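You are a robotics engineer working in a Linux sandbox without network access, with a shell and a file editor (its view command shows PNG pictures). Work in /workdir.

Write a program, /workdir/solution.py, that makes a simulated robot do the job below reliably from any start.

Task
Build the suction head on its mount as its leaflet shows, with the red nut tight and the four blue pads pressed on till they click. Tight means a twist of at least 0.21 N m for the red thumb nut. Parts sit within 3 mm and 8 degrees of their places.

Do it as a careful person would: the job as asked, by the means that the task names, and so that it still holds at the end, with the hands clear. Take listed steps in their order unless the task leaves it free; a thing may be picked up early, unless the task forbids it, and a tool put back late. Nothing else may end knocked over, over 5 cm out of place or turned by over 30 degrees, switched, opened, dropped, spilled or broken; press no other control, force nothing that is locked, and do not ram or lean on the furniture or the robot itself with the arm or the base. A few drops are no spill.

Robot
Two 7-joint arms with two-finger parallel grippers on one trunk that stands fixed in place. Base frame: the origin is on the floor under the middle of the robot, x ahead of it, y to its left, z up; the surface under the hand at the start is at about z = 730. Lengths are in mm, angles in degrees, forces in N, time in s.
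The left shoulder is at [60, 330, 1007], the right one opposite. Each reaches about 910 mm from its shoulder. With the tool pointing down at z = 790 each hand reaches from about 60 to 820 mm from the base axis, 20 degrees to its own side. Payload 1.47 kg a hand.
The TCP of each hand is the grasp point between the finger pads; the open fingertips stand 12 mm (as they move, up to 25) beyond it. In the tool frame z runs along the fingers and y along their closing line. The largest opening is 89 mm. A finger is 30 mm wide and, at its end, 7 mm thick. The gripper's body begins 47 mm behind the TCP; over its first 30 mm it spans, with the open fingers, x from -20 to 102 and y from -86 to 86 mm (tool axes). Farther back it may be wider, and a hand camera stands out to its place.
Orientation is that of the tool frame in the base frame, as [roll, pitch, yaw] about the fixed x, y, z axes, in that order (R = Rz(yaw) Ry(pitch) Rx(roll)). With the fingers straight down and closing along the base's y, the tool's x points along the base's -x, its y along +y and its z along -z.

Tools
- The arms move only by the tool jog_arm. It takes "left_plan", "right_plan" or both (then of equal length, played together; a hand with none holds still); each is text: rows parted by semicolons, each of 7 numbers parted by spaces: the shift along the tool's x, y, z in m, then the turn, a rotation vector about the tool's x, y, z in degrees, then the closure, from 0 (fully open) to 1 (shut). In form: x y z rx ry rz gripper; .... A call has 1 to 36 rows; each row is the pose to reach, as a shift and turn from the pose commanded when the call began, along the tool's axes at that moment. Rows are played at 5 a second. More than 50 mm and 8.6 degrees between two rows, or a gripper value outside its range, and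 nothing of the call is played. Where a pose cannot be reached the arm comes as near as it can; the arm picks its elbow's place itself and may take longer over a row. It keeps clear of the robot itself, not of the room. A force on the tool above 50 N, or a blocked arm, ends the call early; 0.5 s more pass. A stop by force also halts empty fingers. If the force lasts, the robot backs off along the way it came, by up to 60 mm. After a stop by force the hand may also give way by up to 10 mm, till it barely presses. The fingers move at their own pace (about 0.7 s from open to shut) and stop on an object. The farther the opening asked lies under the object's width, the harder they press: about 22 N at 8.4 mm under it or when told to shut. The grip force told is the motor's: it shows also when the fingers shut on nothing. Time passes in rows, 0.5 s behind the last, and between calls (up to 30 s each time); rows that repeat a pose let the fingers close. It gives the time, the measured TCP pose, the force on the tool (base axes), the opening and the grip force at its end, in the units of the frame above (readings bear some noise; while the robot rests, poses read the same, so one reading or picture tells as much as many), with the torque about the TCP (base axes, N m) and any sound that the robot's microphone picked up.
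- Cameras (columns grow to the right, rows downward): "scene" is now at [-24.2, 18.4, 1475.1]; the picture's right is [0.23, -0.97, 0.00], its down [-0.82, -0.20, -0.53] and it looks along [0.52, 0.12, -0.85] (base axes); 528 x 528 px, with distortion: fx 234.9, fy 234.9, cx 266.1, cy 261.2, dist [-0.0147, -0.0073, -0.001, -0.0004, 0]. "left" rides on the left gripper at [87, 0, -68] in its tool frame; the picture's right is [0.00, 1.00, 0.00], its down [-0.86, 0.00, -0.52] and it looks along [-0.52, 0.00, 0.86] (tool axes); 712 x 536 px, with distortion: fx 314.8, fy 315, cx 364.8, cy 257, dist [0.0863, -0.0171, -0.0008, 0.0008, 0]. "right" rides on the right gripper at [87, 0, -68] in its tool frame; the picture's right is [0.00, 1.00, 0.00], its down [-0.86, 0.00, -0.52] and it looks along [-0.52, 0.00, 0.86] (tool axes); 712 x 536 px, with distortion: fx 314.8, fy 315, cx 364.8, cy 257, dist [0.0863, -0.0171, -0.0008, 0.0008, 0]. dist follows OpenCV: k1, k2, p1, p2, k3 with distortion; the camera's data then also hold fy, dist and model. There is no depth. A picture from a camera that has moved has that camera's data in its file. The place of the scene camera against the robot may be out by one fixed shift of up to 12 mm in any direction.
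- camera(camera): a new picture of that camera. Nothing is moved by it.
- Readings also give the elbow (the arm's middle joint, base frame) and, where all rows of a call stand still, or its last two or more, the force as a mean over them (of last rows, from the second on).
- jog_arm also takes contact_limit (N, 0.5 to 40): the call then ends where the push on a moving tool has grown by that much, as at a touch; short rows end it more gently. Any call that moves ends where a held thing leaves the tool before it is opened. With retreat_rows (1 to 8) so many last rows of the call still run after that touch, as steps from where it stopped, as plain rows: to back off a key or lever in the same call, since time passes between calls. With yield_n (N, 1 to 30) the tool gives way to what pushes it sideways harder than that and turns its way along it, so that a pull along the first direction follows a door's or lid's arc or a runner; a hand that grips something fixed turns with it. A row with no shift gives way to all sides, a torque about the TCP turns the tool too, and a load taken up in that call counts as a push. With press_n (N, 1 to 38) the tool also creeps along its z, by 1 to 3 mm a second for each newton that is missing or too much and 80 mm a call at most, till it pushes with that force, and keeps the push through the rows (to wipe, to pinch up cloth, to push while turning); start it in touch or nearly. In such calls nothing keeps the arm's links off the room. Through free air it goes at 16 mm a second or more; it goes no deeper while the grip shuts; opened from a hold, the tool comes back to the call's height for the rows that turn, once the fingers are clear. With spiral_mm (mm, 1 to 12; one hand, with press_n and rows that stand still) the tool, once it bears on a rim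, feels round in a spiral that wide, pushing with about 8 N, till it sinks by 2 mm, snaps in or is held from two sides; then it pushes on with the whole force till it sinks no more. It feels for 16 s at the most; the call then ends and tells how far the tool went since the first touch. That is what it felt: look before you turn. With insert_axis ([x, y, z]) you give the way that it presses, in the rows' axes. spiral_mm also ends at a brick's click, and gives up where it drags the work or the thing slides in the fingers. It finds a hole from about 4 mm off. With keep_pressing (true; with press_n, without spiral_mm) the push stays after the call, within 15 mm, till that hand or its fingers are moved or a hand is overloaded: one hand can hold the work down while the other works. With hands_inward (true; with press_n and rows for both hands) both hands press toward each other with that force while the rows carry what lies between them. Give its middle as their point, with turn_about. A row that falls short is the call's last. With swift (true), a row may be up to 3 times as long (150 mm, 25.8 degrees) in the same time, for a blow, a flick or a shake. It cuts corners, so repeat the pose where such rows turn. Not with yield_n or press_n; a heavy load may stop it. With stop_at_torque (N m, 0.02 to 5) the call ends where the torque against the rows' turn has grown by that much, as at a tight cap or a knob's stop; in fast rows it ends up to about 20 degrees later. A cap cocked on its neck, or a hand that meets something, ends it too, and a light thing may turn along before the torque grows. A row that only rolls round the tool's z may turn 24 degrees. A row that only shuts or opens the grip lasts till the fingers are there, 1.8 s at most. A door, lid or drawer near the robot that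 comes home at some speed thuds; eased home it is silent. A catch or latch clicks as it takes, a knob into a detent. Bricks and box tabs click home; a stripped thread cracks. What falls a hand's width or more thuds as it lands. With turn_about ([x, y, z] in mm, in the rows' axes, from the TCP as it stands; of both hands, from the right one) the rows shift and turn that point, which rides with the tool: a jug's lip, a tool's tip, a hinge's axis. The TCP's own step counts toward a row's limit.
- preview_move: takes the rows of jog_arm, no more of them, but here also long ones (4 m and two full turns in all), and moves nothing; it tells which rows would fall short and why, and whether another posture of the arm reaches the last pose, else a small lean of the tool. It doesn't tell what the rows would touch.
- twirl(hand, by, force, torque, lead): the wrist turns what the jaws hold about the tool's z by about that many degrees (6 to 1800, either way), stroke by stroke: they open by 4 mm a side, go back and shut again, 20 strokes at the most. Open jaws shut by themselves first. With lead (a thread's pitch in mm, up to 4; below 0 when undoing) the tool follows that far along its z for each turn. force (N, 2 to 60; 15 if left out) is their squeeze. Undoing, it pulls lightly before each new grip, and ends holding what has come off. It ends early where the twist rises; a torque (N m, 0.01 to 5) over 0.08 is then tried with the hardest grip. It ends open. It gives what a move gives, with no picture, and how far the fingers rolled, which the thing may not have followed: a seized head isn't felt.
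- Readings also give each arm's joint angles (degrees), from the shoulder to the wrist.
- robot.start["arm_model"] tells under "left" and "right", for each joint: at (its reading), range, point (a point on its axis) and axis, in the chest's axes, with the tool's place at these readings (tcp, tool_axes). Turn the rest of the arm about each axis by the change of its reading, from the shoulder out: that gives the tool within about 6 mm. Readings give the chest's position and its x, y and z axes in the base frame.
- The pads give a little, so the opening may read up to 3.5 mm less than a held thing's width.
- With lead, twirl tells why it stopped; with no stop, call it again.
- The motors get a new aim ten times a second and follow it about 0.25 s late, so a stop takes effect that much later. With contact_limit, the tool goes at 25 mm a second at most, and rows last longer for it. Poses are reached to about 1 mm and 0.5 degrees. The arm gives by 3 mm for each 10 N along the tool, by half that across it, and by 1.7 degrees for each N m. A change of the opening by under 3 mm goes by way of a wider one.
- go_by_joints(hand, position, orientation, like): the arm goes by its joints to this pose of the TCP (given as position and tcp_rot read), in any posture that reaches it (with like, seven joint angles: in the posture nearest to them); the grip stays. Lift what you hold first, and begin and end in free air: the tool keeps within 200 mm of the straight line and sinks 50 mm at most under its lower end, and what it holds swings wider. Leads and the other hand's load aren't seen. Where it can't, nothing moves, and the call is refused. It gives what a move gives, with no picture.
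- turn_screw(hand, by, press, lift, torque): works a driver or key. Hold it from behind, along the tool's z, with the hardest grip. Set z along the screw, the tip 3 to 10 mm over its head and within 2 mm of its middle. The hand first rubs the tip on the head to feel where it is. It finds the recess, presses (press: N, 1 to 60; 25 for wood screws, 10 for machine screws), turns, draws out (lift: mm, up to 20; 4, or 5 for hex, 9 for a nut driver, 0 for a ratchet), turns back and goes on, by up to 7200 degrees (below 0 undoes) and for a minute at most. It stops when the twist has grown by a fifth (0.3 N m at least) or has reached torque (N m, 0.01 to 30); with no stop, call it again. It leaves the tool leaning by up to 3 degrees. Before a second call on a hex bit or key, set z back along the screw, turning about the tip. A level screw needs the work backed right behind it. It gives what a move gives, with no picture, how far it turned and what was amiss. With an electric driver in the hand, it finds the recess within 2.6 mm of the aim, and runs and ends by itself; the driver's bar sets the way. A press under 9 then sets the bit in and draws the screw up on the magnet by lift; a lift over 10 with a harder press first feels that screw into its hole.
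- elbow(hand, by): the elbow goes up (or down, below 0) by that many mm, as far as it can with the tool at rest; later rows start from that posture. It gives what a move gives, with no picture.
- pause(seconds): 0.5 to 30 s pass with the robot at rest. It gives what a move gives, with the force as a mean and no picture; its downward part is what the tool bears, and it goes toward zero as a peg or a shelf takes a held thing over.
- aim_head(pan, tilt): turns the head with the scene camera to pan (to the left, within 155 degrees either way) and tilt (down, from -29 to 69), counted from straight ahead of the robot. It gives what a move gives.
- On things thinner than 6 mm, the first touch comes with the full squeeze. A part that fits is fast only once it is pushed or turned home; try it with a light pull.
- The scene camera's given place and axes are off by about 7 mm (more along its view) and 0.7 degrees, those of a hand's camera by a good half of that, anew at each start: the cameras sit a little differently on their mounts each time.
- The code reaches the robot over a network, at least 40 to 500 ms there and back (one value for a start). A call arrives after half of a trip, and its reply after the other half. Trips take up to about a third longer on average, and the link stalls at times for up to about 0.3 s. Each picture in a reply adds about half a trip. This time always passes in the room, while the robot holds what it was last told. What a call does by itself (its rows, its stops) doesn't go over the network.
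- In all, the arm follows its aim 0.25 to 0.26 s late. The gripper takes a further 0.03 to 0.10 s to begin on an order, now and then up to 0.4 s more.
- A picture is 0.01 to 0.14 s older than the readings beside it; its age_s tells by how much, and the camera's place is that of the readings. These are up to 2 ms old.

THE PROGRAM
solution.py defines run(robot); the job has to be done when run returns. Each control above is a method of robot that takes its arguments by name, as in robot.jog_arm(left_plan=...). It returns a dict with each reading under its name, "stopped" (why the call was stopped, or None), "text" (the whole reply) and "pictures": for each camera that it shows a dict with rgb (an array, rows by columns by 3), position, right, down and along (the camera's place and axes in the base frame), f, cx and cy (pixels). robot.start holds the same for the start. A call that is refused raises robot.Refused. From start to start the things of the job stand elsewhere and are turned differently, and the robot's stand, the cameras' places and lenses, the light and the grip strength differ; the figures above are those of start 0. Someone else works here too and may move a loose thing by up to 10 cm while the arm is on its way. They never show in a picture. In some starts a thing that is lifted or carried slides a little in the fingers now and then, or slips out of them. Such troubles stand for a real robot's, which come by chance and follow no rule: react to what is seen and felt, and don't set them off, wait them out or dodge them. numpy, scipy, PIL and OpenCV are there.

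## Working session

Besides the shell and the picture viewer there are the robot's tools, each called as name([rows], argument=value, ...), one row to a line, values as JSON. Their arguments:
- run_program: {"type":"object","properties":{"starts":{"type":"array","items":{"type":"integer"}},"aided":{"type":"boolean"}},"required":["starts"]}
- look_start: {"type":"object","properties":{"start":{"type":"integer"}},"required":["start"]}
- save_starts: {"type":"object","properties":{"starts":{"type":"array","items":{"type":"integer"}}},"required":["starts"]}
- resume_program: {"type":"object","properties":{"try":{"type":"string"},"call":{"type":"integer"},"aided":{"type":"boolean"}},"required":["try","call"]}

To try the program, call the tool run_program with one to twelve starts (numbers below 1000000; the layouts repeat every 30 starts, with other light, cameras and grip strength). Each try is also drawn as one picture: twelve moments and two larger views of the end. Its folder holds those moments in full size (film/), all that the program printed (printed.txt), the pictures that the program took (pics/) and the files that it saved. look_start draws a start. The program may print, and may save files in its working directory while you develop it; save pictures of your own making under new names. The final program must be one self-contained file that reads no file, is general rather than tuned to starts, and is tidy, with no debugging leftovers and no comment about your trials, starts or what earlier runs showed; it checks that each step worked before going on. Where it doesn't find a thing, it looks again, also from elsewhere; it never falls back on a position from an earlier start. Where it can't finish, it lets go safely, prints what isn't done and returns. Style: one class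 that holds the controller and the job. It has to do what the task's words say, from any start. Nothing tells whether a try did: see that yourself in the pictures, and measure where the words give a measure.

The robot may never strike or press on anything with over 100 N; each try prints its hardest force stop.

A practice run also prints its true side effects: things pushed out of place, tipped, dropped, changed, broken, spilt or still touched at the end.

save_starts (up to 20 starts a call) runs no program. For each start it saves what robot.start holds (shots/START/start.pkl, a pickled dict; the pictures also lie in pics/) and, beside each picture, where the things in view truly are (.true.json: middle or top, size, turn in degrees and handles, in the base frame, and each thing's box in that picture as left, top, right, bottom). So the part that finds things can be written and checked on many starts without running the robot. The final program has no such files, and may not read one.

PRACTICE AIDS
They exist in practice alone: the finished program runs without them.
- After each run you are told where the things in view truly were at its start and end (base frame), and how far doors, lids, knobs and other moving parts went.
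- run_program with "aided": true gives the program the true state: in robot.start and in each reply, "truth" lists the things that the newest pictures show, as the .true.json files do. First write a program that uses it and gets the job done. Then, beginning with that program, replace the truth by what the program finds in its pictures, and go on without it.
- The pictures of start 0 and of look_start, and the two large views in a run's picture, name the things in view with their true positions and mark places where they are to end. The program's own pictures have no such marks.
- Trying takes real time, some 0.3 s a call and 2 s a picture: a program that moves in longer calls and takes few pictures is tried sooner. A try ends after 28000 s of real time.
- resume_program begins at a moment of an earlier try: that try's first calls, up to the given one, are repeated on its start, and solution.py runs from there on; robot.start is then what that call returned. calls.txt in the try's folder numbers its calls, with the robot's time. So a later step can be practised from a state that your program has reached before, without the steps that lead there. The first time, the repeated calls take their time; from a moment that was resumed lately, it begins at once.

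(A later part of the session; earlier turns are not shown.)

run_program(starts=[330,331,332,333,334,335,336,337,338,339,340,341])

```text
start 330: the program ran to its end; ended at 755 s after 298 calls; force stops 0; side effects: none; picture: runs/037_start330/film.png
truly, at the start (base frame, mm): black coupling middle [557.0, 247.0, 773.0], turned -83.0 degrees; orange seal middle [322.0, 311.0, 748.0], turned -93.0 degrees; orange seal middle [316.0, 221.0, 748.0], turned -93.0 degrees; white filter middle [430.0, 331.0, 745.0], turned 166.0 degrees; green filter sleeve middle [587.0, 113.0, 745.0], turned -97.0 degrees; silver cross middle [531.0, -53.0, 741.0], turned 167.0 degrees; red thumb nut middle [413.0, 182.0, 737.0], turned 38.0 degrees; blue suction pad middle [564.0, 345.0, 743.0], turned 147.0 degrees; blue suction pad middle [419.0, 63.0, 743.0], turned -109.0 degrees; blue suction pad middle [403.0, 241.0, 743.0], turned -126.0 degrees; blue suction pad middle [276.0, 42.0, 743.0], turned 165.0 degrees; pad board middle [360.0, -7.0, 737.0], turned -90.0 degrees; seal board middle [319.0, 266.0, 741.0], turned -93.0 degrees; black thumb nut middle [410.0, 502.0, 737.0], turned 90.0 degrees; black holder ring middle [488.0, 497.0, 740.0], turned 90.0 degrees; dock sign middle [335.0, 540.0, 757.0], turned -90.0 degrees
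truly, at the end (base frame, mm): black coupling middle [495.0, 128.0, 785.0], turned -92.0 degrees; orange seal middle [495.0, 129.0, 764.0], turned -126.0 degrees; green filter sleeve middle [495.0, 128.0, 782.0], turned -83.0 degrees; silver cross middle [496.0, 128.0, 813.0], turned 178.0 degrees; red thumb nut middle [495.0, 128.0, 821.0], turned 5.0 degrees; blue suction pad middle [494.0, 74.0, 827.0], turned 85.0 degrees; blue suction pad middle [442.0, 129.0, 827.0], turned -126.0 degrees; blue suction pad middle [497.0, 182.0, 827.0], turned 171.0 degrees; blue suction pad middle [549.0, 126.0, 827.0], turned -166.0 degrees; dock sign middle [335.0, 540.0, 757.0], turned -90.0 degrees; black thumb nut middle [410.0, 502.0, 737.0], turned 90.0 degrees; black holder ring middle [488.0, 497.0, 740.0], turned 90.0 degrees; black thumb nut middle [410.0, 577.0, 737.0], turned 90.0 degrees; sign foot middle [335.0, 540.0, 739.0], turned -90.0 degrees; slide rail middle [373.0, -576.0, 737.0], turned -89.0 degrees; black grip middle [345.0, -397.0, 743.0], turned 90.0 degrees
The suction head is built.

start 331: the program ran to its end; ended at 694 s after 309 calls; force stops 0; side effects: none; picture: runs/037_start331/film.png
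truly, at the start (base frame, mm): black coupling middle [539.0, 142.0, 773.0], turned -173.0 degrees; orange seal middle [293.0, 229.0, 748.0], turned -80.0 degrees; orange seal middle [308.0, 140.0, 748.0], turned -80.0 degrees; white filter middle [401.0, 55.0, 745.0], turned -90.0 degrees; green filter sleeve middle [447.0, 141.0, 745.0], turned 150.0 degrees; silver cross middle [571.0, -222.0, 741.0], turned -101.0 degrees; red thumb nut middle [296.0, -25.0, 737.0], turned 67.0 degrees; blue suction pad middle [285.0, -224.0, 743.0], turned -158.0 degrees; blue suction pad middle [602.0, 176.0, 743.0], turned -86.0 degrees; blue suction pad middle [276.0, -157.0, 743.0], turned -124.0 degrees; blue suction pad middle [533.0, -71.0, 743.0], turned 84.0 degrees; pad board middle [360.0, -107.0, 737.0], turned -90.0 degrees; black holder ring middle [488.0, 397.0, 740.0], turned 90.0 degrees; black holder ring middle [570.0, 397.0, 740.0], turned 90.0 degrees; black thumb nut middle [410.0, 402.0, 737.0], turned 90.0 degrees; black holder ring middle [488.0, 477.0, 740.0], turned 90.0 degrees
truly, at the end (base frame, mm): black coupling middle [495.0, 28.0, 785.0], turned -179.0 degrees; orange seal middle [496.0, 27.0, 799.0], turned -155.0 degrees; orange seal middle [496.0, 27.0, 764.0], turned -19.0 degrees; green filter sleeve middle [496.0, 28.0, 782.0], turned 150.0 degrees; silver cross middle [496.0, 28.0, 813.0], turned -90.0 degrees; red thumb nut middle [495.0, 28.0, 821.0], turned 26.0 degrees; blue suction pad middle [550.0, 28.0, 827.0], turned -113.0 degrees; blue suction pad middle [442.0, 28.0, 827.0], turned -57.0 degrees; blue suction pad middle [496.0, -26.0, 827.0], turned -107.0 degrees; blue suction pad middle [496.0, 82.0, 827.0], turned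 110.0 degrees; dock sign middle [335.0, 440.0, 757.0], turned -90.0 degrees; black thumb nut middle [410.0, 477.0, 737.0], turned 90.0 degrees; black grip middle [345.0, -497.0, 743.0], turned 90.0 degrees; blue limit sensor middle [350.0, -424.0, 743.0], turned -96.0 degrees; black holder ring middle [488.0, 477.0, 740.0], turned 90.0 degrees; black thumb nut middle [410.0, 402.0, 737.0], turned 90.0 degrees
The suction head is built.

start 332: the program ran to its end; ended at 738 s after 300 calls; force stops 0; side effects: none; picture: runs/037_start332/film.png
truly, at the start (base frame, mm): black coupling middle [487.0, 228.0, 773.0], turned -19.0 degrees; orange seal middle [371.0, 315.0, 748.0], turned -87.0 degrees; orange seal middle [375.0, 225.0, 748.0], turned -87.0 degrees; white filter middle [563.0, 309.0, 745.0], turned -90.0 degrees; green filter sleeve middle [478.0, 322.0, 745.0], turned 107.0 degrees; silver cross middle [497.0, -124.0, 741.0], turned 20.0 degrees; red thumb nut middle [565.0, 3.0, 737.0], turned -5.0 degrees; blue suction pad middle [612.0, 145.0, 743.0], turned 34.0 degrees; blue suction pad middle [404.0, 112.0, 743.0], turned 55.0 degrees; blue suction pad middle [291.0, -35.0, 743.0], turned 63.0 degrees; blue suction pad middle [592.0, 87.0, 743.0], turned -30.0 degrees; seal board middle [373.0, 270.0, 741.0], turned -87.0 degrees; black thumb nut middle [410.0, 452.0, 737.0], turned 90.0 degrees; black holder ring middle [488.0, 447.0, 740.0], turned 90.0 degrees; dock sign middle [335.0, 490.0, 757.0], turned -90.0 degrees; pad board middle [360.0, -57.0, 737.0], turned -90.0 degrees
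truly, at the end (base frame, mm): black coupling middle [495.0, 78.0, 785.0], turned 1.0 degrees; orange seal middle [496.0, 78.0, 799.0], turned -46.0 degrees; orange seal middle [495.0, 78.0, 764.0], turned -26.0 degrees; green filter sleeve middle [495.0, 79.0, 782.0], turned 95.0 degrees; silver cross middle [495.0, 79.0, 813.0], turned 1.0 degrees; red thumb nut middle [495.0, 78.0, 821.0], turned -57.0 degrees; blue suction pad middle [441.0, 77.0, 827.0], turned -24.0 degrees; blue suction pad middle [494.0, 133.0, 827.0], turned 41.0 degrees; blue suction pad middle [549.0, 80.0, 827.0], turned 95.0 degrees; blue suction pad middle [497.0, 25.0, 827.0], turned -118.0 degrees; dock sign middle [335.0, 490.0, 757.0], turned -90.0 degrees; black thumb nut middle [410.0, 527.0, 737.0], turned 90.0 degrees; black thumb nut middle [410.0, 452.0, 737.0], turned 90.0 degrees; black grip middle [345.0, -447.0, 743.0], turned 90.0 degrees; sign foot middle [335.0, 490.0, 739.0], turned -90.0 degrees; black holder ring middle [488.0, 527.0, 740.0], turned 90.0 degrees
Setback: the fingers did not close on the sleeve
The suction head is built.

start 333: the program ran to its end; ended at 749 s after 295 calls; force stops 0; side effects: none; picture: runs/037_start333/film.png
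truly, at the start (base frame, mm): black coupling middle [520.0, 250.0, 773.0], turned 73.0 degrees; orange seal middle [371.0, 211.0, 748.0], turned -85.0 degrees; orange seal middle [379.0, 121.0, 748.0], turned -85.0 degrees; white filter middle [569.0, 61.0, 745.0], turned 93.0 degrees; green filter sleeve middle [458.0, 357.0, 745.0], turned -34.0 degrees; silver cross middle [493.0, -138.0, 741.0], turned -86.0 degrees; red thumb nut middle [454.0, -17.0, 737.0], turned 20.0 degrees; blue suction pad middle [346.0, 338.0, 743.0], turned 50.0 degrees; blue suction pad middle [283.0, 119.0, 743.0], turned 143.0 degrees; blue suction pad middle [285.0, -137.0, 743.0], turned 159.0 degrees; blue suction pad middle [591.0, 129.0, 743.0], turned 153.0 degrees; black holder ring middle [570.0, 447.0, 740.0], turned 90.0 degrees; black holder ring middle [488.0, 447.0, 740.0], turned 90.0 degrees; black thumb nut middle [410.0, 452.0, 737.0], turned 90.0 degrees; black holder ring middle [570.0, 527.0, 740.0], turned 90.0 degrees; pad board middle [360.0, -57.0, 737.0], turned -90.0 degrees
truly, at the end (base frame, mm): black coupling middle [495.0, 78.0, 785.0], turned 91.0 degrees; orange seal middle [496.0, 78.0, 799.0], turned -99.0 degrees; orange seal middle [495.0, 78.0, 764.0], turned -23.0 degrees; green filter sleeve middle [496.0, 79.0, 782.0], turned -60.0 degrees; silver cross middle [495.0, 78.0, 813.0], turned -89.0 degrees; red thumb nut middle [495.0, 78.0, 821.0], turned -21.0 degrees; blue suction pad middle [549.0, 79.0, 827.0], turned 20.0 degrees; blue suction pad middle [441.0, 78.0, 827.0], turned 159.0 degrees; blue suction pad middle [495.0, 24.0, 827.0], turned 161.0 degrees; blue suction pad middle [494.0, 132.0, 827.0], turned 49.0 degrees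; dock sign middle [335.0, 490.0, 757.0], turned -90.0 degrees; black thumb nut middle [410.0, 527.0, 737.0], turned 90.0 degrees; black thumb nut middle [410.0, 452.0, 737.0], turned 90.0 degrees; black grip middle [345.0, -447.0, 743.0], turned 90.0 degrees; sign foot middle [335.0, 490.0, 739.0], turned -90.0 degrees; black holder ring middle [488.0, 527.0, 740.0], turned 90.0 degrees
Setback: the sleeve slipped out of the fingers
The suction head is built.

start 334: the program ran to its end; ended at 632 s after 280 calls; force stops 0; side effects: none; picture: runs/037_start334/film.png
truly, at the start (base frame, mm): black coupling middle [656.0, 235.0, 773.0], turned -95.0 degrees; orange seal middle [418.0, 307.0, 748.0], turned -94.0 degrees; orange seal middle [412.0, 217.0, 748.0], turned -94.0 degrees; white filter middle [695.0, 60.0, 745.0], turned 78.0 degrees; green filter sleeve middle [406.0, 114.0, 745.0], turned 56.0 degrees; silver cross middle [568.0, -70.0, 741.0], turned -92.0 degrees; red thumb nut middle [539.0, 189.0, 737.0], turned 30.0 degrees; blue suction pad middle [637.0, -173.0, 743.0], turned -5.0 degrees; blue suction pad middle [673.0, 133.0, 743.0], turned -120.0 degrees; blue suction pad middle [395.0, 2.0, 743.0], turned -21.0 degrees; blue suction pad middle [356.0, -55.0, 743.0], turned -80.0 degrees; seal board middle [415.0, 262.0, 741.0], turned -94.0 degrees; pad board middle [460.0, -57.0, 737.0], turned -90.0 degrees; dock sign middle [435.0, 490.0, 757.0], turned -90.0 degrees; black thumb nut middle [510.0, 452.0, 737.0], turned 90.0 degrees; sign foot middle [435.0, 490.0, 739.0], turned -90.0 degrees
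truly, at the end (base frame, mm): black coupling middle [595.0, 78.0, 785.0], turned -89.0 degrees; orange seal middle [595.0, 78.0, 764.0], turned -93.0 degrees; green filter sleeve middle [594.0, 78.0, 782.0], turned 57.0 degrees; silver cross middle [595.0, 78.0, 813.0], turned -90.0 degrees; red thumb nut middle [595.0, 78.0, 821.0], turned -54.0 degrees; blue suction pad middle [595.0, 24.0, 827.0], turned 40.0 degrees; blue suction pad middle [595.0, 132.0, 827.0], turned 135.0 degrees; blue suction pad middle [541.0, 78.0, 827.0], turned -20.0 degrees; blue suction pad middle [649.0, 78.0, 827.0], turned -51.0 degrees; dock sign middle [435.0, 490.0, 757.0], turned -90.0 degrees; black grip middle [445.0, -447.0, 743.0], turned 90.0 degrees; sign foot middle [435.0, 490.0, 739.0], turned -90.0 degrees; black thumb nut middle [510.0, 527.0, 737.0], turned 90.0 degrees; black thumb nut middle [510.0, 452.0, 737.0], turned 90.0 degrees; blue limit sensor middle [450.0, -374.0, 743.0], turned -96.0 degrees; slide rail middle [417.0, -614.0, 737.0], turned -91.0 degrees
The suction head is built.

start 335: the program ran to its end; ended at 808 s after 363 calls; force stops 0; side effects: none; picture: runs/037_start335/film.png
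truly, at the start (base frame, mm): black coupling middle [719.0, 39.0, 773.0], turned 91.0 degrees; orange seal middle [450.0, 302.0, 748.0], turned -76.0 degrees; orange seal middle [472.0, 215.0, 748.0], turned -76.0 degrees; white filter middle [609.0, 296.0, 745.0], turned -15.0 degrees; green filter sleeve middle [760.0, 155.0, 745.0], turned -92.0 degrees; silver cross middle [694.0, -90.0, 741.0], turned -1.0 degrees; red thumb nut middle [567.0, -89.0, 737.0], turned -80.0 degrees; blue suction pad middle [667.0, 226.0, 743.0], turned 96.0 degrees; blue suction pad middle [659.0, -195.0, 743.0], turned 47.0 degrees; blue suction pad middle [610.0, 187.0, 743.0], turned -28.0 degrees; blue suction pad middle [443.0, -123.0, 743.0], turned -79.0 degrees; pad board middle [510.0, -57.0, 737.0], turned -90.0 degrees; yellow limit sensor middle [500.0, -300.0, 743.0], turned -84.0 degrees; seal board middle [461.0, 258.0, 741.0], turned -76.0 degrees; blue limit sensor middle [500.0, -374.0, 743.0], turned -96.0 degrees; white scale bar middle [580.0, -342.0, 737.0], turned -88.0 degrees
truly, at the end (base frame, mm): black coupling middle [645.0, 78.0, 785.0], turned 90.0 degrees; orange seal middle [645.0, 79.0, 764.0], turned -75.0 degrees; green filter sleeve middle [645.0, 78.0, 782.0], turned -106.0 degrees; silver cross middle [645.0, 78.0, 813.0], turned -1.0 degrees; red thumb nut middle [645.0, 78.0, 821.0], turned -171.0 degrees; blue suction pad middle [646.0, 132.0, 827.0], turned 20.0 degrees; blue suction pad middle [591.0, 78.0, 827.0], turned 62.0 degrees; blue suction pad middle [699.0, 77.0, 827.0], turned -60.0 degrees; blue suction pad middle [645.0, 24.0, 827.0], turned -50.0 degrees; dock sign middle [485.0, 490.0, 757.0], turned -90.0 degrees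; sign foot middle [485.0, 490.0, 739.0], turned -90.0 degrees; black grip middle [495.0, -447.0, 743.0], turned 90.0 degrees; slide rail middle [467.0, -614.0, 737.0], turned -91.0 degrees; blue limit sensor middle [500.0, -374.0, 743.0], turned -96.0 degrees; black thumb nut middle [560.0, 527.0, 737.0], turned 90.0 degrees; black thumb nut middle [560.0, 452.0, 737.0], turned 90.0 degrees
Setback: the pad slipped out of the fingers
The suction head is built.

start 336: the program ran to its end; ended at 466 s after 215 calls; force stops 0; side effects: sh pad3 is still touched; picture: runs/037_start336/film.png
truly, at the start (base frame, mm): black coupling middle [359.0, 13.0, 773.0], turned -151.0 degrees; orange seal middle [456.0, 201.0, 748.0], turned -91.0 degrees; orange seal middle [454.0, 111.0, 748.0], turned -91.0 degrees; white filter middle [676.0, 65.0, 745.0], turned 8.0 degrees; green filter sleeve middle [584.0, 160.0, 745.0], turned -52.0 degrees; silver cross middle [650.0, -260.0, 741.0], turned -2.0 degrees; red thumb nut middle [702.0, -22.0, 737.0], turned -162.0 degrees; blue suction pad middle [536.0, -234.0, 743.0], turned -88.0 degrees; blue suction pad middle [389.0, 123.0, 743.0], turned 5.0 degrees; blue suction pad middle [394.0, -245.0, 743.0], turned -63.0 degrees; blue suction pad middle [521.0, -30.0, 743.0], turned 21.0 degrees; pad board middle [460.0, -157.0, 737.0], turned -90.0 degrees; dock sign middle [435.0, 390.0, 757.0], turned -90.0 degrees; black thumb nut middle [510.0, 352.0, 737.0], turned 90.0 degrees; seal board middle [455.0, 156.0, 741.0], turned -91.0 degrees; sign foot middle [435.0, 390.0, 739.0], turned -90.0 degrees
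truly, at the end (base frame, mm): black coupling middle [595.0, -22.0, 785.0], turned -180.0 degrees; orange seal middle [596.0, -22.0, 799.0], turned -31.0 degrees; orange seal middle [595.0, -23.0, 764.0], turned -107.0 degrees; green filter sleeve middle [596.0, -21.0, 782.0], turned -68.0 degrees; silver cross middle [650.0, -260.0, 741.0], turned -2.0 degrees; red thumb nut middle [586.0, -167.0, 737.0], turned 173.0 degrees; blue suction pad middle [536.0, -234.0, 743.0], turned -88.0 degrees; blue suction pad middle [389.0, 123.0, 743.0], turned 5.0 degrees; blue suction pad middle [394.0, -245.0, 743.0], turned -63.0 degrees; blue suction pad middle [338.0, 167.0, 993.0], turned 79.0 degrees; blue limit sensor middle [450.0, -474.0, 743.0], turned -96.0 degrees; black grip middle [445.0, -547.0, 743.0], turned 90.0 degrees; yellow limit sensor middle [450.0, -400.0, 743.0], turned -84.0 degrees; seal board middle [455.0, 156.0, 741.0], turned -91.0 degrees; white scale bar middle [530.0, -442.0, 737.0], turned -88.0 degrees; slide rail middle [417.0, -714.0, 737.0], turned -91.0 degrees
Setback: the fingers did not close on the pad
Setback: the left arm fell short of its goal
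Setback: the left arm fell short of its goal
Setback: it found no way there; nothing moved
Setback: it found no way there; nothing moved
Setback: it found no way there; nothing moved
Setback: it found no way there; nothing moved
Setback: it found no way there; nothing moved
Setback: it found no way there; nothing moved
Setback: it found no way there; nothing moved
Setback: it found no way there; nothing moved
Setback: it found no way there; nothing moved
Not done: cross, nut, pad, pad, pad, pad

start 337: the program ran to its end; ended at 723 s after 288 calls; force stops 0; side effects: none; picture: runs/037_start337/film.png
truly, at the start (base frame, mm): black coupling middle [603.0, 208.0, 773.0], turned -112.0 degrees; orange seal middle [397.0, 309.0, 748.0], turned -107.0 degrees; orange seal middle [371.0, 223.0, 748.0], turned -107.0 degrees; white filter middle [541.0, 288.0, 745.0], turned -20.0 degrees; green filter sleeve middle [521.0, 376.0, 745.0], turned 103.0 degrees; silver cross middle [544.0, -146.0, 741.0], turned 0.0 degrees; red thumb nut middle [437.0, 62.0, 737.0], turned -82.0 degrees; blue suction pad middle [568.0, 4.0, 743.0], turned 125.0 degrees; blue suction pad middle [285.0, 4.0, 743.0], turned -148.0 degrees; blue suction pad middle [295.0, 133.0, 743.0], turned 29.0 degrees; blue suction pad middle [432.0, -56.0, 743.0], turned -9.0 degrees; black thumb nut middle [410.0, 452.0, 737.0], turned 90.0 degrees; pad board middle [360.0, -57.0, 737.0], turned -90.0 degrees; dock sign middle [335.0, 490.0, 757.0], turned -90.0 degrees; black holder ring middle [488.0, 447.0, 740.0], turned 90.0 degrees; sign foot middle [335.0, 490.0, 739.0], turned -90.0 degrees
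truly, at the end (base frame, mm): black coupling middle [495.0, 78.0, 785.0], turned -90.0 degrees; orange seal middle [496.0, 78.0, 764.0], turned -122.0 degrees; green filter sleeve middle [495.0, 78.0, 782.0], turned 58.0 degrees; silver cross middle [495.0, 78.0, 813.0], turned -1.0 degrees; red thumb nut middle [495.0, 78.0, 821.0], turned -67.0 degrees; blue suction pad middle [496.0, 132.0, 827.0], turned 110.0 degrees; blue suction pad middle [549.0, 77.0, 827.0], turned -119.0 degrees; blue suction pad middle [494.0, 24.0, 827.0], turned 14.0 degrees; blue suction pad middle [441.0, 78.0, 827.0], turned 35.0 degrees; dock sign middle [335.0, 490.0, 757.0], turned -90.0 degrees; black thumb nut middle [410.0, 527.0, 737.0], turned 90.0 degrees; black thumb nut middle [410.0, 452.0, 737.0], turned 90.0 degrees; black grip middle [345.0, -447.0, 743.0], turned 90.0 degrees; sign foot middle [335.0, 490.0, 739.0], turned -90.0 degrees; black holder ring middle [488.0, 527.0, 740.0], turned 90.0 degrees; black holder ring middle [488.0, 447.0, 740.0], turned 90.0 degrees
Setback: the fingers did not close on the nut
The suction head is built.

start 338: the program ran to its end; ended at 624 s after 277 calls; force stops 0; side effects: none; picture: runs/037_start338/film.png
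truly, at the start (base frame, mm): black coupling middle [503.0, 61.0, 773.0], turned 153.0 degrees; orange seal middle [379.0, 159.0, 748.0], turned -115.0 degrees; orange seal middle [340.0, 78.0, 748.0], turned -115.0 degrees; white filter middle [561.0, -79.0, 745.0], turned 1.0 degrees; green filter sleeve middle [273.0, -14.0, 745.0], turned 2.0 degrees; silver cross middle [536.0, -208.0, 741.0], turned -106.0 degrees; red thumb nut middle [608.0, 12.0, 737.0], turned -173.0 degrees; blue suction pad middle [295.0, -259.0, 743.0], turned 125.0 degrees; blue suction pad middle [287.0, -187.0, 743.0], turned 104.0 degrees; blue suction pad middle [377.0, -376.0, 743.0], turned -30.0 degrees; blue suction pad middle [499.0, -336.0, 743.0], turned -134.0 degrees; seal board middle [360.0, 119.0, 741.0], turned -115.0 degrees; black holder ring middle [488.0, 297.0, 740.0], turned 90.0 degrees; black thumb nut middle [410.0, 302.0, 737.0], turned 90.0 degrees; pad board middle [360.0, -207.0, 737.0], turned -90.0 degrees; black holder ring middle [570.0, 297.0, 740.0], turned 90.0 degrees
truly, at the end (base frame, mm): black coupling middle [495.0, -72.0, 785.0], turned 90.0 degrees; orange seal middle [495.0, -72.0, 764.0], turned -144.0 degrees; green filter sleeve middle [495.0, -71.0, 782.0], turned -28.0 degrees; silver cross middle [495.0, -71.0, 813.0], turned -90.0 degrees; red thumb nut middle [495.0, -72.0, 821.0], turned 108.0 degrees; blue suction pad middle [495.0, -125.0, 827.0], turned 79.0 degrees; blue suction pad middle [495.0, -17.0, 827.0], turned 133.0 degrees; blue suction pad middle [549.0, -71.0, 827.0], turned 16.0 degrees; blue suction pad middle [441.0, -71.0, 827.0], turned -104.0 degrees; blue limit sensor middle [350.0, -524.0, 743.0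], turned -96.0 degrees; yellow limit sensor middle [350.0, -450.0, 743.0], turned -84.0 degrees; white scale bar middle [430.0, -492.0, 737.0], turned -88.0 degrees; dock beam middle [360.0, 602.0, 747.0], turned -90.0 degrees; black grip middle [345.0, -597.0, 743.0], turned 90.0 degrees; black thumb nut middle [410.0, 377.0, 737.0], turned 90.0 degrees; beam rest middle [360.0, 602.0, 736.0], turned -90.0 degrees
The suction head is built.

start 339: the program ran to its end; ended at 720 s after 290 calls; force stops 0; side effects: none; picture: runs/037_start339/film.png
truly, at the start (base frame, mm): black coupling middle [559.0, 137.0, 773.0], turned -81.0 degrees; orange seal middle [479.0, 242.0, 748.0], turned -94.0 degrees; orange seal middle [472.0, 152.0, 748.0], turned -94.0 degrees; white filter middle [588.0, 258.0, 745.0], turned -142.0 degrees; green filter sleeve middle [470.0, 57.0, 745.0], turned 20.0 degrees; silver cross middle [610.0, -161.0, 741.0], turned -103.0 degrees; red thumb nut middle [357.0, 196.0, 737.0], turned -143.0 degrees; blue suction pad middle [377.0, 118.0, 743.0], turned 110.0 degrees; blue suction pad middle [394.0, -55.0, 743.0], turned 45.0 degrees; blue suction pad middle [498.0, -20.0, 743.0], turned -103.0 degrees; blue suction pad middle [454.0, -167.0, 751.0], turned 31.0 degrees; pad board middle [439.0, -103.0, 737.0], turned -88.0 degrees; seal board middle [475.0, 197.0, 741.0], turned -94.0 degrees; yellow limit sensor middle [450.0, -350.0, 743.0], turned -84.0 degrees; dock sign middle [435.0, 440.0, 757.0], turned -90.0 degrees; black thumb nut middle [510.0, 402.0, 737.0], turned 90.0 degrees
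truly, at the end (base frame, mm): black coupling middle [595.0, 28.0, 785.0], turned -90.0 degrees; orange seal middle [595.0, 28.0, 764.0], turned -110.0 degrees; green filter sleeve middle [594.0, 29.0, 782.0], turned 65.0 degrees; silver cross middle [595.0, 27.0, 813.0], turned -91.0 degrees; red thumb nut middle [595.0, 28.0, 821.0], turned 125.0 degrees; blue suction pad middle [594.0, -27.0, 827.0], turned 77.0 degrees; blue suction pad middle [541.0, 28.0, 827.0], turned 14.0 degrees; blue suction pad middle [596.0, 81.0, 827.0], turned -15.0 degrees; blue suction pad middle [649.0, 26.0, 827.0], turned 60.0 degrees; dock sign middle [435.0, 440.0, 757.0], turned -90.0 degrees; black grip middle [445.0, -497.0, 743.0], turned 90.0 degrees; blue limit sensor middle [450.0, -424.0, 743.0], turned -96.0 degrees; sign foot middle [435.0, 440.0, 739.0], turned -90.0 degrees; black thumb nut middle [510.0, 477.0, 737.0], turned 90.0 degrees; black thumb nut middle [510.0, 402.0, 737.0], turned 90.0 degrees; yellow limit sensor middle [450.0, -350.0, 743.0], turned -84.0 degrees
The suction head is built.

start 340: the program ran to its end; ended at 756 s after 315 calls; force stops 0; side effects: none; picture: runs/037_start340/film.png
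truly, at the start (base frame, mm): black coupling middle [608.0, 97.0, 773.0], turned -77.0 degrees; orange seal middle [378.0, 216.0, 748.0], turned -84.0 degrees; orange seal middle [387.0, 126.0, 748.0], turned -84.0 degrees; white filter middle [706.0, 241.0, 745.0], turned -75.0 degrees; green filter sleeve middle [500.0, 177.0, 745.0], turned 17.0 degrees; silver cross middle [553.0, -187.0, 741.0], turned -21.0 degrees; red thumb nut middle [590.0, 223.0, 737.0], turned -164.0 degrees; blue suction pad middle [456.0, -15.0, 743.0], turned -63.0 degrees; blue suction pad middle [633.0, 3.0, 743.0], turned -39.0 degrees; blue suction pad middle [306.0, -24.0, 743.0], turned 63.0 degrees; blue suction pad middle [362.0, -176.0, 743.0], turned 52.0 degrees; pad board middle [410.0, -157.0, 737.0], turned -90.0 degrees; seal board middle [383.0, 171.0, 741.0], turned -84.0 degrees; dock sign middle [385.0, 390.0, 757.0], turned -90.0 degrees; black thumb nut middle [460.0, 352.0, 737.0], turned 90.0 degrees; black holder ring middle [538.0, 347.0, 740.0], turned 90.0 degrees
truly, at the end (base frame, mm): black coupling middle [545.0, -22.0, 785.0], turned -89.0 degrees; orange seal middle [545.0, -21.0, 764.0], turned -38.0 degrees; green filter sleeve middle [545.0, -22.0, 782.0], turned 3.0 degrees; silver cross middle [546.0, -21.0, 813.0], turned 1.0 degrees; red thumb nut middle [545.0, -22.0, 821.0], turned 110.0 degrees; blue suction pad middle [544.0, 33.0, 827.0], turned -74.0 degrees; blue suction pad middle [492.0, -23.0, 827.0], turned -142.0 degrees; blue suction pad middle [547.0, -75.0, 827.0], turned 65.0 degrees; blue suction pad middle [600.0, -20.0, 827.0], turned 22.0 degrees; blue limit sensor middle [400.0, -474.0, 743.0], turned -96.0 degrees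; black grip middle [395.0, -547.0, 743.0], turned 90.0 degrees; dock sign middle [385.0, 390.0, 757.0], turned -90.0 degrees; yellow limit sensor middle [400.0, -400.0, 743.0], turned -84.0 degrees; black thumb nut middle [460.0, 427.0, 737.0], turned 90.0 degrees; white scale bar middle [480.0, -442.0, 737.0], turned -88.0 degrees; sign foot middle [385.0, 390.0, 739.0], turned -90.0 degrees
Setback: the left arm fell short of its goal
The suction head is built.

start 341: the program ran to its end; ended at 756 s after 333 calls; force stops 0; side effects: none; picture: runs/037_start341/film.png
truly, at the start (base frame, mm): black coupling middle [440.0, 161.0, 773.0], turned 137.0 degrees; orange seal middle [285.0, 216.0, 748.0], turned -91.0 degrees; orange seal middle [283.0, 127.0, 748.0], turned -91.0 degrees; white filter middle [433.0, 44.0, 745.0], turned 2.0 degrees; green filter sleeve middle [591.0, 63.0, 745.0], turned -37.0 degrees; silver cross middle [522.0, -192.0, 741.0], turned -1.0 degrees; red thumb nut middle [361.0, 134.0, 737.0], turned -96.0 degrees; blue suction pad middle [516.0, 135.0, 743.0], turned 138.0 degrees; blue suction pad middle [370.0, 27.0, 751.0], turned 9.0 degrees; blue suction pad middle [554.0, -70.0, 743.0], turned -108.0 degrees; blue suction pad middle [288.0, -152.0, 743.0], turned -101.0 degrees; pad board middle [357.0, -74.0, 737.0], turned -95.0 degrees; suction head leaflet middle [772.0, -11.0, 863.0], turned -84.0 degrees; yellow limit sensor middle [350.0, -350.0, 743.0], turned -84.0 degrees; white scale bar middle [430.0, -392.0, 737.0], turned -88.0 degrees; seal board middle [284.0, 172.0, 741.0], turned -91.0 degrees
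truly, at the end (base frame, mm): black coupling middle [495.0, 28.0, 785.0], turned -179.0 degrees; orange seal middle [495.0, 29.0, 799.0], turned -135.0 degrees; orange seal middle [495.0, 28.0, 764.0], turned -16.0 degrees; white filter middle [495.0, 29.0, 782.0], turned -26.0 degrees; green filter sleeve middle [496.0, 29.0, 782.0], turned -65.0 degrees; silver cross middle [495.0, 28.0, 813.0], turned 1.0 degrees; red thumb nut middle [495.0, 28.0, 821.0], turned -144.0 degrees; blue suction pad middle [495.0, -26.0, 827.0], turned 108.0 degrees; blue suction pad middle [441.0, 27.0, 827.0], turned -5.0 degrees; blue suction pad middle [494.0, 82.0, 827.0], turned -18.0 degrees; blue suction pad middle [549.0, 29.0, 827.0], turned -86.0 degrees; dock sign middle [335.0, 440.0, 757.0], turned -90.0 degrees; black thumb nut middle [410.0, 477.0, 737.0], turned 90.0 degrees; black grip middle [345.0, -497.0, 743.0], turned 90.0 degrees; blue limit sensor middle [350.0, -424.0, 743.0], turned -96.0 degrees; black holder ring middle [488.0, 477.0, 740.0], turned 90.0 degrees
Setback: the fingers did not close on the sleeve
The suction head is built.
```

```bash
cd /workdir && sed -n 420,800p solution.py
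```

```text
        peaks = np.argwhere((best == cv2.dilate(best, np.ones((21, 21)))) & (best > 0.25)
                            & (self.before_leaflet(places) > 0))
        for i, j in sorted(peaks, key=lambda cell: -best[tuple(cell)])[:40 if kind in TINTS else 12]:
            yaw = yaws[int(np.argmax([score[i, j] for score in scores]))]
            yield Record(kind=kind, place=places[i, j] - UP * height, axes=turn("z", yaw))

    def looks_right(self, view, part):
        """Whether the top face of an upright part has its proper colour."""
        radius, height = PROFILES[part.kind][-1]
        face = np.vstack([circle(share * radius, height) for share in (0.7, 0.9)]) + part.place
        pixels = self.project(view, face[self.visible(view, face)]).astype(int)
        if len(pixels) < 24:
            return False
        hsv = view.hsv[pixels[:, 1], pixels[:, 0]]
        if part.kind in TINTS:
            return self.tinted(part.kind, hsv).mean() > 0.3
        _, saturation, value = np.median(hsv, axis=0)
        darkest, brightest = np.array(GREYS[part.kind]) * min(view.level, 0.52)
        return (darkest < value < brightest and saturation < (0.42 if value < 0.4 else 0.25)
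                and self.tinted("sleeve", hsv).mean() < 0.15)

    def fit_upright(self, guess, view):
        """A standing part fitted to the view, on the nearest height that it can rest at."""
        kind, fits = guess.kind, []
        sight = guess.place - self.eye(view)[0]
        for deeper in (0.0, 5.0, 10.0) if kind == "coupling" else (0.0,):
            part = Record(kind=kind, place=guess.place - sight * [1, 1, 0] * deeper / sight[2], axes=guess.axes)
            if kind in RESTS:
                self.fit([part], [view], [(12, 12, 20 if kind == "seal" else 8, 0.01, 0.01, 0.01)], (8, 6, 4, 3, 2))
                rest = min(self.floor(guess) + RESTS[kind], key=lambda height: abs(height - part.place[2]))
                part.place = part.place + sight * (rest - part.place[2]) / sight[2]
            self.fit([part], [view], [(6, 6, 0.1, 0.01, 0.01, 8 if kind in ("mount", "cross") else 0.01)])
            fits.append(part)
        return max(fits, key=lambda part: part.score)

    def polish(self, part, view):
        """The best of many fits that start near the pose of a part that does not stand."""
        dice, part = np.random.default_rng(0), Record(**vars(part))
        self.fit([part], [view], [(3, 3, 2, 4, 4, 8)], (6, 4, 3, 2, 2))
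        for _ in range(24):
            if part.score > 0.92:
                break
            pixel = self.project(view, self.middle(part)[None] + dice.normal(0, 3, 3))[0]
            swing = Rotation.from_rotvec(dice.normal(0, [9, 9, 14]), degrees=True).as_matrix()
            trial = self.laid(part.kind, view, pixel, self.floor(part), swing @ part.axes)
            self.fit([trial], [view], [(5, 5, 2, 6, 6, 15)])
            if trial.score > part.score and trial.shown > 0.7:
                part = trial
        # So free a fit flatters, and more so in a pose that the part cannot keep by itself.
        part.score -= 0.12 + min(0.1, abs(self.lean(part) - LYING.get(part.kind, 90)) / 250)
        return part

    def read_blob(self, view, kind, pixel, floor):
        """The pose that explains a patch best: standing, upside down, leaning or lying on its side."""
        poses = [self.fit_upright(self.laid(kind, view, pixel, floor, np.eye(3)), view)] if kind in TINTS else []
        if poses and poses[0].score > (0.6 if kind == "seal" else 0.92):
            return poses[0]
        if kind == "pad":
            poses.append(self.laid(kind, view, pixel, floor, turn("x", 180)))
            self.fit(poses[-1:], [view], [(5, 5, 0.1, 0.01, 0.01, 0.01)])
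            poses[-1].score -= 0.06
        yaws = range(0, 0 if kind == "seal" else 360 if kind in LYING else 180, 30)
        lying = [self.laid(kind, view, pixel, floor, turn("z", yaw) @ turn("y", LYING.get(kind, 90))) for yaw in yaws]
        for part in lying:
            self.fit([part], [view], [(5, 5, 2, 4, 4, 15)])
        rough = sorted(lying, key=lambda part: -part.score)[:2]
        if all(part.score < 0.7 for part in poses):
            rough += poses
        poses += [self.polish(part, view) for part in rough if part.score > 0.35]
        return max(poses or lying, key=lambda part: part.score)

    def propped_cross(self, view):
        """The cross where it rests on some other thing, found by three of its brass nipples: one fit or none."""
        _, _, boxes, spots = cv2.connectedComponentsWithStats(np.uint8(self.tinted("brass", view.hsv)))
        spots = [spot for spot, (*_, width, height, area) in zip(spots, boxes) if area > 20 and max(width, height) < 50]
        spots.sort(key=lambda spot: self.apart(self.laid("cross", view, spot, TABLE, np.eye(3)), self.mount))
        (place, axes), nipples, fits = self.eye(view), NIPPLES[:3] + UP * 17, []
        for three in permutations(spots[:6], 3):
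            _, turns, shifts = cv2.solveP3P(nipples, np.array(three), view.lens, view.dist, cv2.SOLVEPNP_P3P)
            for rotation, shift in zip(turns, shifts):
                part = Record(kind="cross", place=place + axes @ shift.ravel(), axes=axes @ cv2.Rodrigues(rotation)[0])
                if self.lean(part) < 65 and -25 < part.place[2] - TABLE < 125:
                    self.fit([part], [view], [(8, 8, 8, 6, 6, 6)])
                    fits.append(part)
        best = sorted(fits, key=lambda part: part.score)[-1:]
        return [part for part in best if part.score > 0.8 and part.place[2] > TABLE + 6]

    def turn_over(self, view, nut):
        """Turns the nut's pose end over end, and tells so, if its collar and bore then fit the view better."""
        (_, collar), (_, top) = PROFILES["nut"]
        turned = Record(place=nut.place + nut.axes[:, 2] * (collar + top), axes=nut.axes @ turn("x", 180))
        if not self.visible(view, circle(8, top) @ nut.axes.T + nut.place).all():
            return False
        masks = []
        for part in (nut, turned):
            near_end = top * ((self.eye(view)[0] - part.place) @ part.axes[:, 2] > 0)
            body = np.maximum(self.silhouette(view, part, PROFILES["nut"]),
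                              self.silhouette(view, part, [(8, 0), (8, collar)]))
            masks.append(body - self.silhouette(view, part, [(4, near_end)]))
        red, change = view.image @ [1, -0.5, -0.5], masks[1] - masks[0]
        red = np.clip(red / np.average(red, weights=masks[0] + 1e-9), 0, 1)
        if np.sum(change * (red - 0.5)) <= 0.01 * np.abs(change).sum():
            return False
        nut.place, nut.axes = turned.place, turned.axes
        return True

    def search(self, view, kind):
        """The parts of a kind that a view may show, standing or not."""
        listed = [part for part in self.parts if part.kind == kind and self.visible(view, self.middle(part)[None])[0]]
        guesses = [*(part for part in listed if self.lean(part) < 5), *self.matches(view, kind)]
        seen = [self.fit_upright(guess, view) for guess in guesses if self.looks_right(view, guess)]
        if kind != "cross":
            seen += [self.polish(part, view) for part in listed if 5 < self.lean(part) < 175]
        elif not any(part.score > 0.85 for part in seen):
            seen += self.propped_cross(view)
        if kind in TINTS or kind in ("filter", "coupling") and not any(part.score > 0.7 for part in seen):
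            tried = []
            for sure in (0.92, 0.65):
                known = [part for part in seen if part.score > sure]
                known += [part for part in self.built if part.kind == kind]
                blobs = [blob for blob in self.blobs(view, kind, known) if blob not in tried]
                seen += [self.read_blob(view, kind, *blob) for blob in blobs]
                tried += blobs
        for part in seen if kind == "nut" else ():
            if part.score > 0.45 and self.turn_over(view, part):
                sight = part.place - self.eye(view)[0]
                part.place = part.place + sight * (self.floor(part) - self.lowest(part)) / sight[2]
        return seen

    def detect(self, views, kinds):
        """The parts of these kinds that the views show, best first; a fallen one may be marked as vague."""
        found = []
        for view in views:
            for kind in kinds:
                built = [self.project(view, self.middle(part)[None]) for part in self.built if part.kind == kind]
                least = 0.7 if kind in ("mount", "coupling", "cross", "pad") else 0.6
                for part in self.search(view, kind):
                    pixel, part.vague = self.project(view, self.middle(part)[None]), part.score <= least
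                    if (part.score > least - 0.1 * (self.lean(part) > 5) and part.shown > 0.7
                            and all(np.linalg.norm(pixel - other) > 20 for other in built)):
                        found.append(part)
        found.sort(key=lambda part: part.vague - part.score * part.shown)
        return [part for i, part in enumerate(found) if all(self.apart(part, other) > 22 for other in found[:i])]

    def apart(self, part, other):
        return np.linalg.norm((self.middle(part) - self.middle(other))[:2])

    def find_leaflet(self, views):
        """The foot of the leaflet behind the mount: a long straight step from dark to bright."""
        contrast, leaflet = 12.0, None
        for view in views:
            colours, valid, places = self.from_above(view, self.mount.place + [200, 0, 0], 150, 2.0)
            grey = np.where(valid, colours.min(axis=2), np.nan).astype(np.float32)
            for yaw in range(-16, 17, 2):
                spin = cv2.getRotationMatrix2D((75, 75), -yaw, 1)
                turned = cv2.warpAffine(grey, spin, (151, 151), flags=cv2.INTER_NEAREST, borderValue=np.nan)
                step = np.nan_to_num(turned[4:] - turned[:-4])
                strength = np.percentile(step[:, 15:-15], 45, axis=1)
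                row = int(np.argmax(strength >= 0.8 * strength.max()))
                if strength.max() > contrast:
                    away, along, _ = turn("z", yaw).T
                    contrast = strength.max()
                    leaflet = Record(away=away, along=along, foot=places[75, 75] + away * 2.0 * (row - 72))
        if leaflet:
            ticks, steps = np.arange(-450, 451, 5), []
            for view in views:
                rims = [leaflet.foot + ticks[:, None] * leaflet.along + side * leaflet.away for side in (-12, 8, 16)]
                before, *behind = (self.colours_at(view, rim).min(axis=1) for rim in rims)
                steps.append(np.maximum(*behind) - before)
            votes = np.nan_to_num(np.sign(np.fmax.reduce(steps) - 0.3 * contrast))
            votes = np.convolve(votes, np.ones(int(LEAFLET / 5) + 1), "same") - 99 * (np.abs(ticks) > 150)
            middles = ticks[votes >= votes.max() - 1]
            leaflet.ends = middles.min() - LEAFLET / 2, middles.max() + LEAFLET / 2
        return leaflet

    def before_leaflet(self, points):
        """Distance of points in front of the leaning leaflet, or beside it."""
        if self.leaflet is None:
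            return np.full(np.shape(points)[:-1], 1000.0)
        beyond, along = ((points - self.leaflet.foot) @ axis for axis in (self.leaflet.away, self.leaflet.along))
        beside = np.maximum(self.leaflet.ends[0] - along, along - self.leaflet.ends[1])
        return np.maximum(0.31 * (points[..., 2] - TABLE) - 0.94 * beyond, np.minimum(beside, STATION - np.abs(along)))

    # ------------------------------------------------------------------ moving

    @staticmethod
    def bearing(hand, place):
        return heading(place - SHOULDERS[hand])

    def pose(self, hand):
        """The measured pose, with the yaw counted the way the wrist is wound."""
        place = np.array(self.state[hand + "_position"], float) + UP * self.cameras[hand].error[6]
        axes = Rotation.from_euler("xyz", self.state[hand + "_tcp_rot"], degrees=True).as_matrix()
        joints = self.state[hand + "_joint angles"]
        wound = self.bearing(hand, place) + (joints[4] + joints[6]) * (1 if hand == "left" else -1)
        return Record(hand=hand, place=place, axes=axes, yaw=wound + wrap(heading(axes[:, 1]) + 90 - wound),
                      tilt=np.degrees(np.arctan2(axes[2, 0], -axes[2, 2])))

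    def goal(self, hand, place=None, yaw=None, tilt=None, height=None):
        """A pose to go to; what is not given stays as it was last aimed at."""
        last = self.aims[hand]
        place = np.array(last.place if place is None else place, float)
        place[2] = place[2] if height is None else height
        bearing = self.bearing(hand, place)
        yaw = last.yaw if yaw is None else bearing + wrap(yaw - bearing)
        tilt = last.tilt if tilt is None else tilt
        return Record(hand=hand, place=place, yaw=yaw, tilt=tilt, axes=tool_axes(yaw, tilt))

    def move(self, *goals, step=None, opening=None, hold=1, limit=None, strict=True):
        """Moves straight to the goals. With a force limit, tells whether a touch ended the move."""
        starts = [self.pose(goal.hand) for goal in goals]
        pace = step or (22.0 if self.held else 32.0)
        count = max(max(np.linalg.norm(goal.place - start.place) / pace, angle_between(start, goal) / 5.6, 1)
                    for goal, start in zip(goals, starts))
        shares = np.arange(1, np.ceil(count) + 1) / np.ceil(count)
        if step is None:
            shares = shares * shares * (3 - 2 * shares)
        rows = np.r_[shares, np.ones(hold)]
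        arguments = {} if limit is None else {"contact_limit": limit}
        for goal, start in zip(goals, starts):
            self.openings[goal.hand] = self.openings[goal.hand] if opening is None else opening
            self.aims[goal.hand] = goal
            plan = []
            for share in rows[:36]:
                axes = tool_axes(start.yaw + share * (goal.yaw - start.yaw),
                                 start.tilt + share * (goal.tilt - start.tilt))
                plan.append([*start.axes.T @ (goal.place - start.place) * share / 1000,
                             *Rotation.from_matrix(start.axes.T @ axes).as_rotvec(degrees=True),
                             np.clip(1 - self.openings[goal.hand] / 89, 0, 1)])
            arguments[goal.hand + "_plan"] = "; ".join(" ".join(f"{value:.5f}" for value in row) for row in plan)
        self.state = self.robot.jog_arm(**arguments)
        stopped = self.state["stopped"]
        self.clicked |= any(sound in line for line in self.state["text"].splitlines() if line.startswith("heard")
                            for sound in ("snap", "click"))
        gone = "left the tool" in (stopped or "")
        if self.held and (gone or self.state[self.held.hand + "_grip_width"] < self.held.width - 7):
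            lost, self.held = self.held, None
            raise Setback(f"the {lost.kind} slipped out of the fingers")
        if gone or not stopped and len(shares) > 36:
            return self.move(*goals, step=step, hold=hold, limit=limit, strict=strict)
        if stopped and limit is None:
            raise Setback(stopped)
        for goal in goals if strict and not stopped else ():
            now = self.pose(goal.hand)
            if np.linalg.norm(now.place - goal.place) > 15 or angle_between(now, goal) > 4:
                self.blocked.append(goal)
                self.cramped.add(goal.hand)
                self.aims[goal.hand] = now
                raise Setback(f"the {goal.hand} arm fell short of its goal")
        return bool(stopped)

    def settle(self, goal, within=0.4, limit=6):
        """Comes down onto a pose in small steps, till the hand stands right over it."""
        for above in (3.0, 1.5, 0.0, 0.0, 0.0):
            if self.move(self.goal(goal.hand, goal.place + UP * above, goal.yaw, goal.tilt), step=5, limit=limit):
                return False
            if np.linalg.norm((self.pose(goal.hand).place - goal.place)[:2]) < within:
                break
        return True

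    def ease(self, hand):
        """Gives way to what pushes on the hand, so that it does not jump when the fingers open."""
        for _ in range(3):
            force = np.array(self.state[hand + "_contact_force"])
            if np.linalg.norm(force) > 4:
                self.move(self.goal(hand, self.pose(hand).place + force * [0.15, 0.15, 0.3]))

    def grip(self, hand, opening):
        """Sets the fingers where the hand stands, and gives the width that they come to."""
        self.move(self.goal(hand, self.pose(hand).place), opening=opening, hold=3)
        return self.state[hand + "_grip_width"]

    def rise(self, hand, height=TRAVEL, step=None):
        place = self.pose(hand).place
        if place[2] < height - 3:
            self.move(self.goal(hand, place, height=height), step=step, hold=0)

    def travel(self, goal, opening=None):
        """Goes to a pose in free air, once the other hand is out of the way."""
        other = HANDS[goal.hand == "left"]
        self.rise(goal.hand, min(TRAVEL, goal.place[2]))
        if np.linalg.norm(self.pose(other).place - self.parking(other).place) > 30:
            self.rise(other)
            self.move(self.parking(other), hold=0)
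        start = self.pose(goal.hand)
        way = [self.goal(goal.hand, *(a + share * (b - a) for a, b in
                                      ((start.place, goal.place), (start.yaw, goal.yaw), (start.tilt, goal.tilt))))
               for share in np.linspace(0.1, 0.9, 9)]
        farthest = max(way, key=lambda pose: self.stretch(pose.hand, pose.place, pose.axes))
        if self.stretch(goal.hand, farthest.place, farthest.axes) > 634:
            self.move(self.within_reach(goal.hand, farthest.place, farthest.yaw, farthest.tilt, 600), hold=0)
        self.move(goal, opening=opening, hold=2)

    def unwind(self, hand):
        """Takes an arm back to its usual posture if it is cramped, or if its wrist is near to flipping over."""
        if self.state[hand + "_joint angles"][5] > 15 and (self.held or hand not in self.cramped):
            return
        now = self.pose(hand)
        bearing = np.clip(self.bearing(hand, now.place), -30, 30)
        home = self.goal(hand, SHOULDERS[hand] + 330 * turn("z", bearing)[:, 0], bearing, 0)
        self.move(self.goal(hand, now.place, height=max(now.place[2], TRAVEL + 70)), hold=0, strict=False)
        self.move(self.goal(hand, home.place, tilt=0), hold=0, strict=False)
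        self.cramped.discard(hand)
        orientation = Rotation.from_matrix(home.axes).as_euler("xyz", degrees=True)
        self.state = self.robot.go_by_joints(hand=hand, position=home.place.tolist(), orientation=orientation.tolist(),
                                             like=POSTURE)
        self.aims[hand] = self.pose(hand)

    def parking(self, hand):
        place = SHOULDERS[hand] * [0, 1.5, 1] + [400, 0, 0]
        return self.goal(hand, place, self.bearing(hand, place), 0)

    def look(self, hand):
        return self.make_view(hand, self.robot.camera(camera=hand)["pictures"][hand], self.state)

    # ------------------------------------------------------------------ planning poses

    @staticmethod
    def stretch(hand, place, axes):
        """Distance from the shoulder to the wrist at a pose; the arm is straight at about 640."""
        x, y, z = (SHOULDERS[hand] - place) @ axes
        return np.hypot(np.hypot(x, y) - 76, z + 247)

    def within_reach(self, hand, place, yaw, tilt, reach=620):
        """A goal, drawn toward the shoulder as far as the arm needs it."""
        goal = self.goal(hand, place, yaw, tilt)
        while self.stretch(hand, goal.place, goal.axes) > reach:
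            goal = self.goal(hand, goal.place - 10 * turn("z", self.bearing(hand, goal.place))[:, 0], yaw, tilt)
        return goal

    def is_blocked(self, goal):
        """Whether the arm has already failed to get to a pose like this."""
        return any(goal.hand == bad.hand and np.linalg.norm((goal.place - bad.place)[:2]) < 50
                   and np.hypot(goal.yaw - bad.yaw, 2 * (goal.tilt - bad.tilt)) < 25 for bad in self.blocked)

    def builders(self):
        """The hands that can work straight down at the seat of the present step."""
        place = np.r_[self.seated(len(self.built)).place[:2], TRAVEL]
        stretches = {hand: self.stretch(hand, place, tool_axes(0, 0)) for hand in HANDS}
        return [hand for hand in HANDS if stretches[hand] < max(615, min(*stretches.values(), 634) + 1)]

    def columns(self, parts):
        """The mount, the boards and these parts as upright columns: x, y, radius, top, underside."""
        rows = [(x, y, 4, z, 0) for x, y, z in self.boards]
        for part in [self.mount, *parts]:
            radius, height = max(r for r, _ in PROFILES[part.kind]), PROFILES[part.kind][-1][1]
            middle, base = self.middle(part), part.place[2]
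            if abs(part.axes[2, 2]) < 0.9:
                rows.append((*middle[:2], np.hypot(radius, height / 2), middle[2] + radius, 0))
                post = [part.place + part.axes[:, 2] * along for along in (40, 55, 70, 82) if part.kind == "coupling"]
                rows += [(x, y, 9, z + 8, 0) for x, y, z in post]
                continue
            underside = base * (base > TABLE + 60)
            rows.append((*middle[:2], radius, middle[2] + height / 2, underside))
            extras = {"mount": [(0, 0, 14, 20), (50, 0, 16, 7), (-50, 0, 16, 7)], "coupling": [(0, 0, 8, 86)],
                      "cross": [(*place[:2] * share, 14, top) for place in NIPPLES
                                for share, top in ((0.6, 12), (0.85, 12), (1.06, 22))]}
            rows += [(*(part.place + part.axes @ [x, y, 0])[:2], r, base + z, underside)
                     for x, y, r, z in extras.get(part.kind, ())]
        return np.array(rows)

    @staticmethod
    def gripper(width, opening):
        """Points on the fingers, what lies between them, the body, the camera and the wrist, in the tool frame."""
        tip, gap = fingertip(width), opening / 2
        fingers = [(x, y, tip - back) for x in (-15, 0, 15)
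                   for back, out in ((0, 7), (12, 14), (24, 15), (35, 17), (45, 24))
                   for y in (-gap - out, -gap, 0, gap, gap + out)]
        knuckles = [(x, side * (gap + out), tip - back) for x in (-11, 11) for side in (-1, 1)
                    for back, out in ((50, 34), (57, 45), (64, 54), (80, 49))]
        body = [(x * half, y, z) for x in (-1, 0, 1) for y in np.linspace(-55, 55, 9)
                for half, z in ((24, -45), (27, -65), (31, -90), (34, -120), (36, -150))]
        boxes = [(x, y, z) for y in (-20, 0, 20) for x, z in
                 ((-42, -72), (-58, -72), (-58, -112), (55, -100), (71, -75), (86, -66), (100, -60), (114, -84))]
        return np.vstack([fingers, knuckles, body, boxes, circle(55, -160), circle(70, -200), circle(110, -250)])

    def clearance(self, points, columns, from_above=True):
        """The least distance of some points from the columns and the leaflet, also on their way down if asked."""
        near = np.linalg.norm(columns[:, :2] - points[0, :2], axis=1) < np.where(columns[:, 3] < TABLE + 10, 150, 400)
        x, y, radius, top, underside = columns[near].T
        gaps = np.maximum(np.hypot(points[:, :1] - x, points[:, 1:2] - y) - radius, points[:, 2:] - top)
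```

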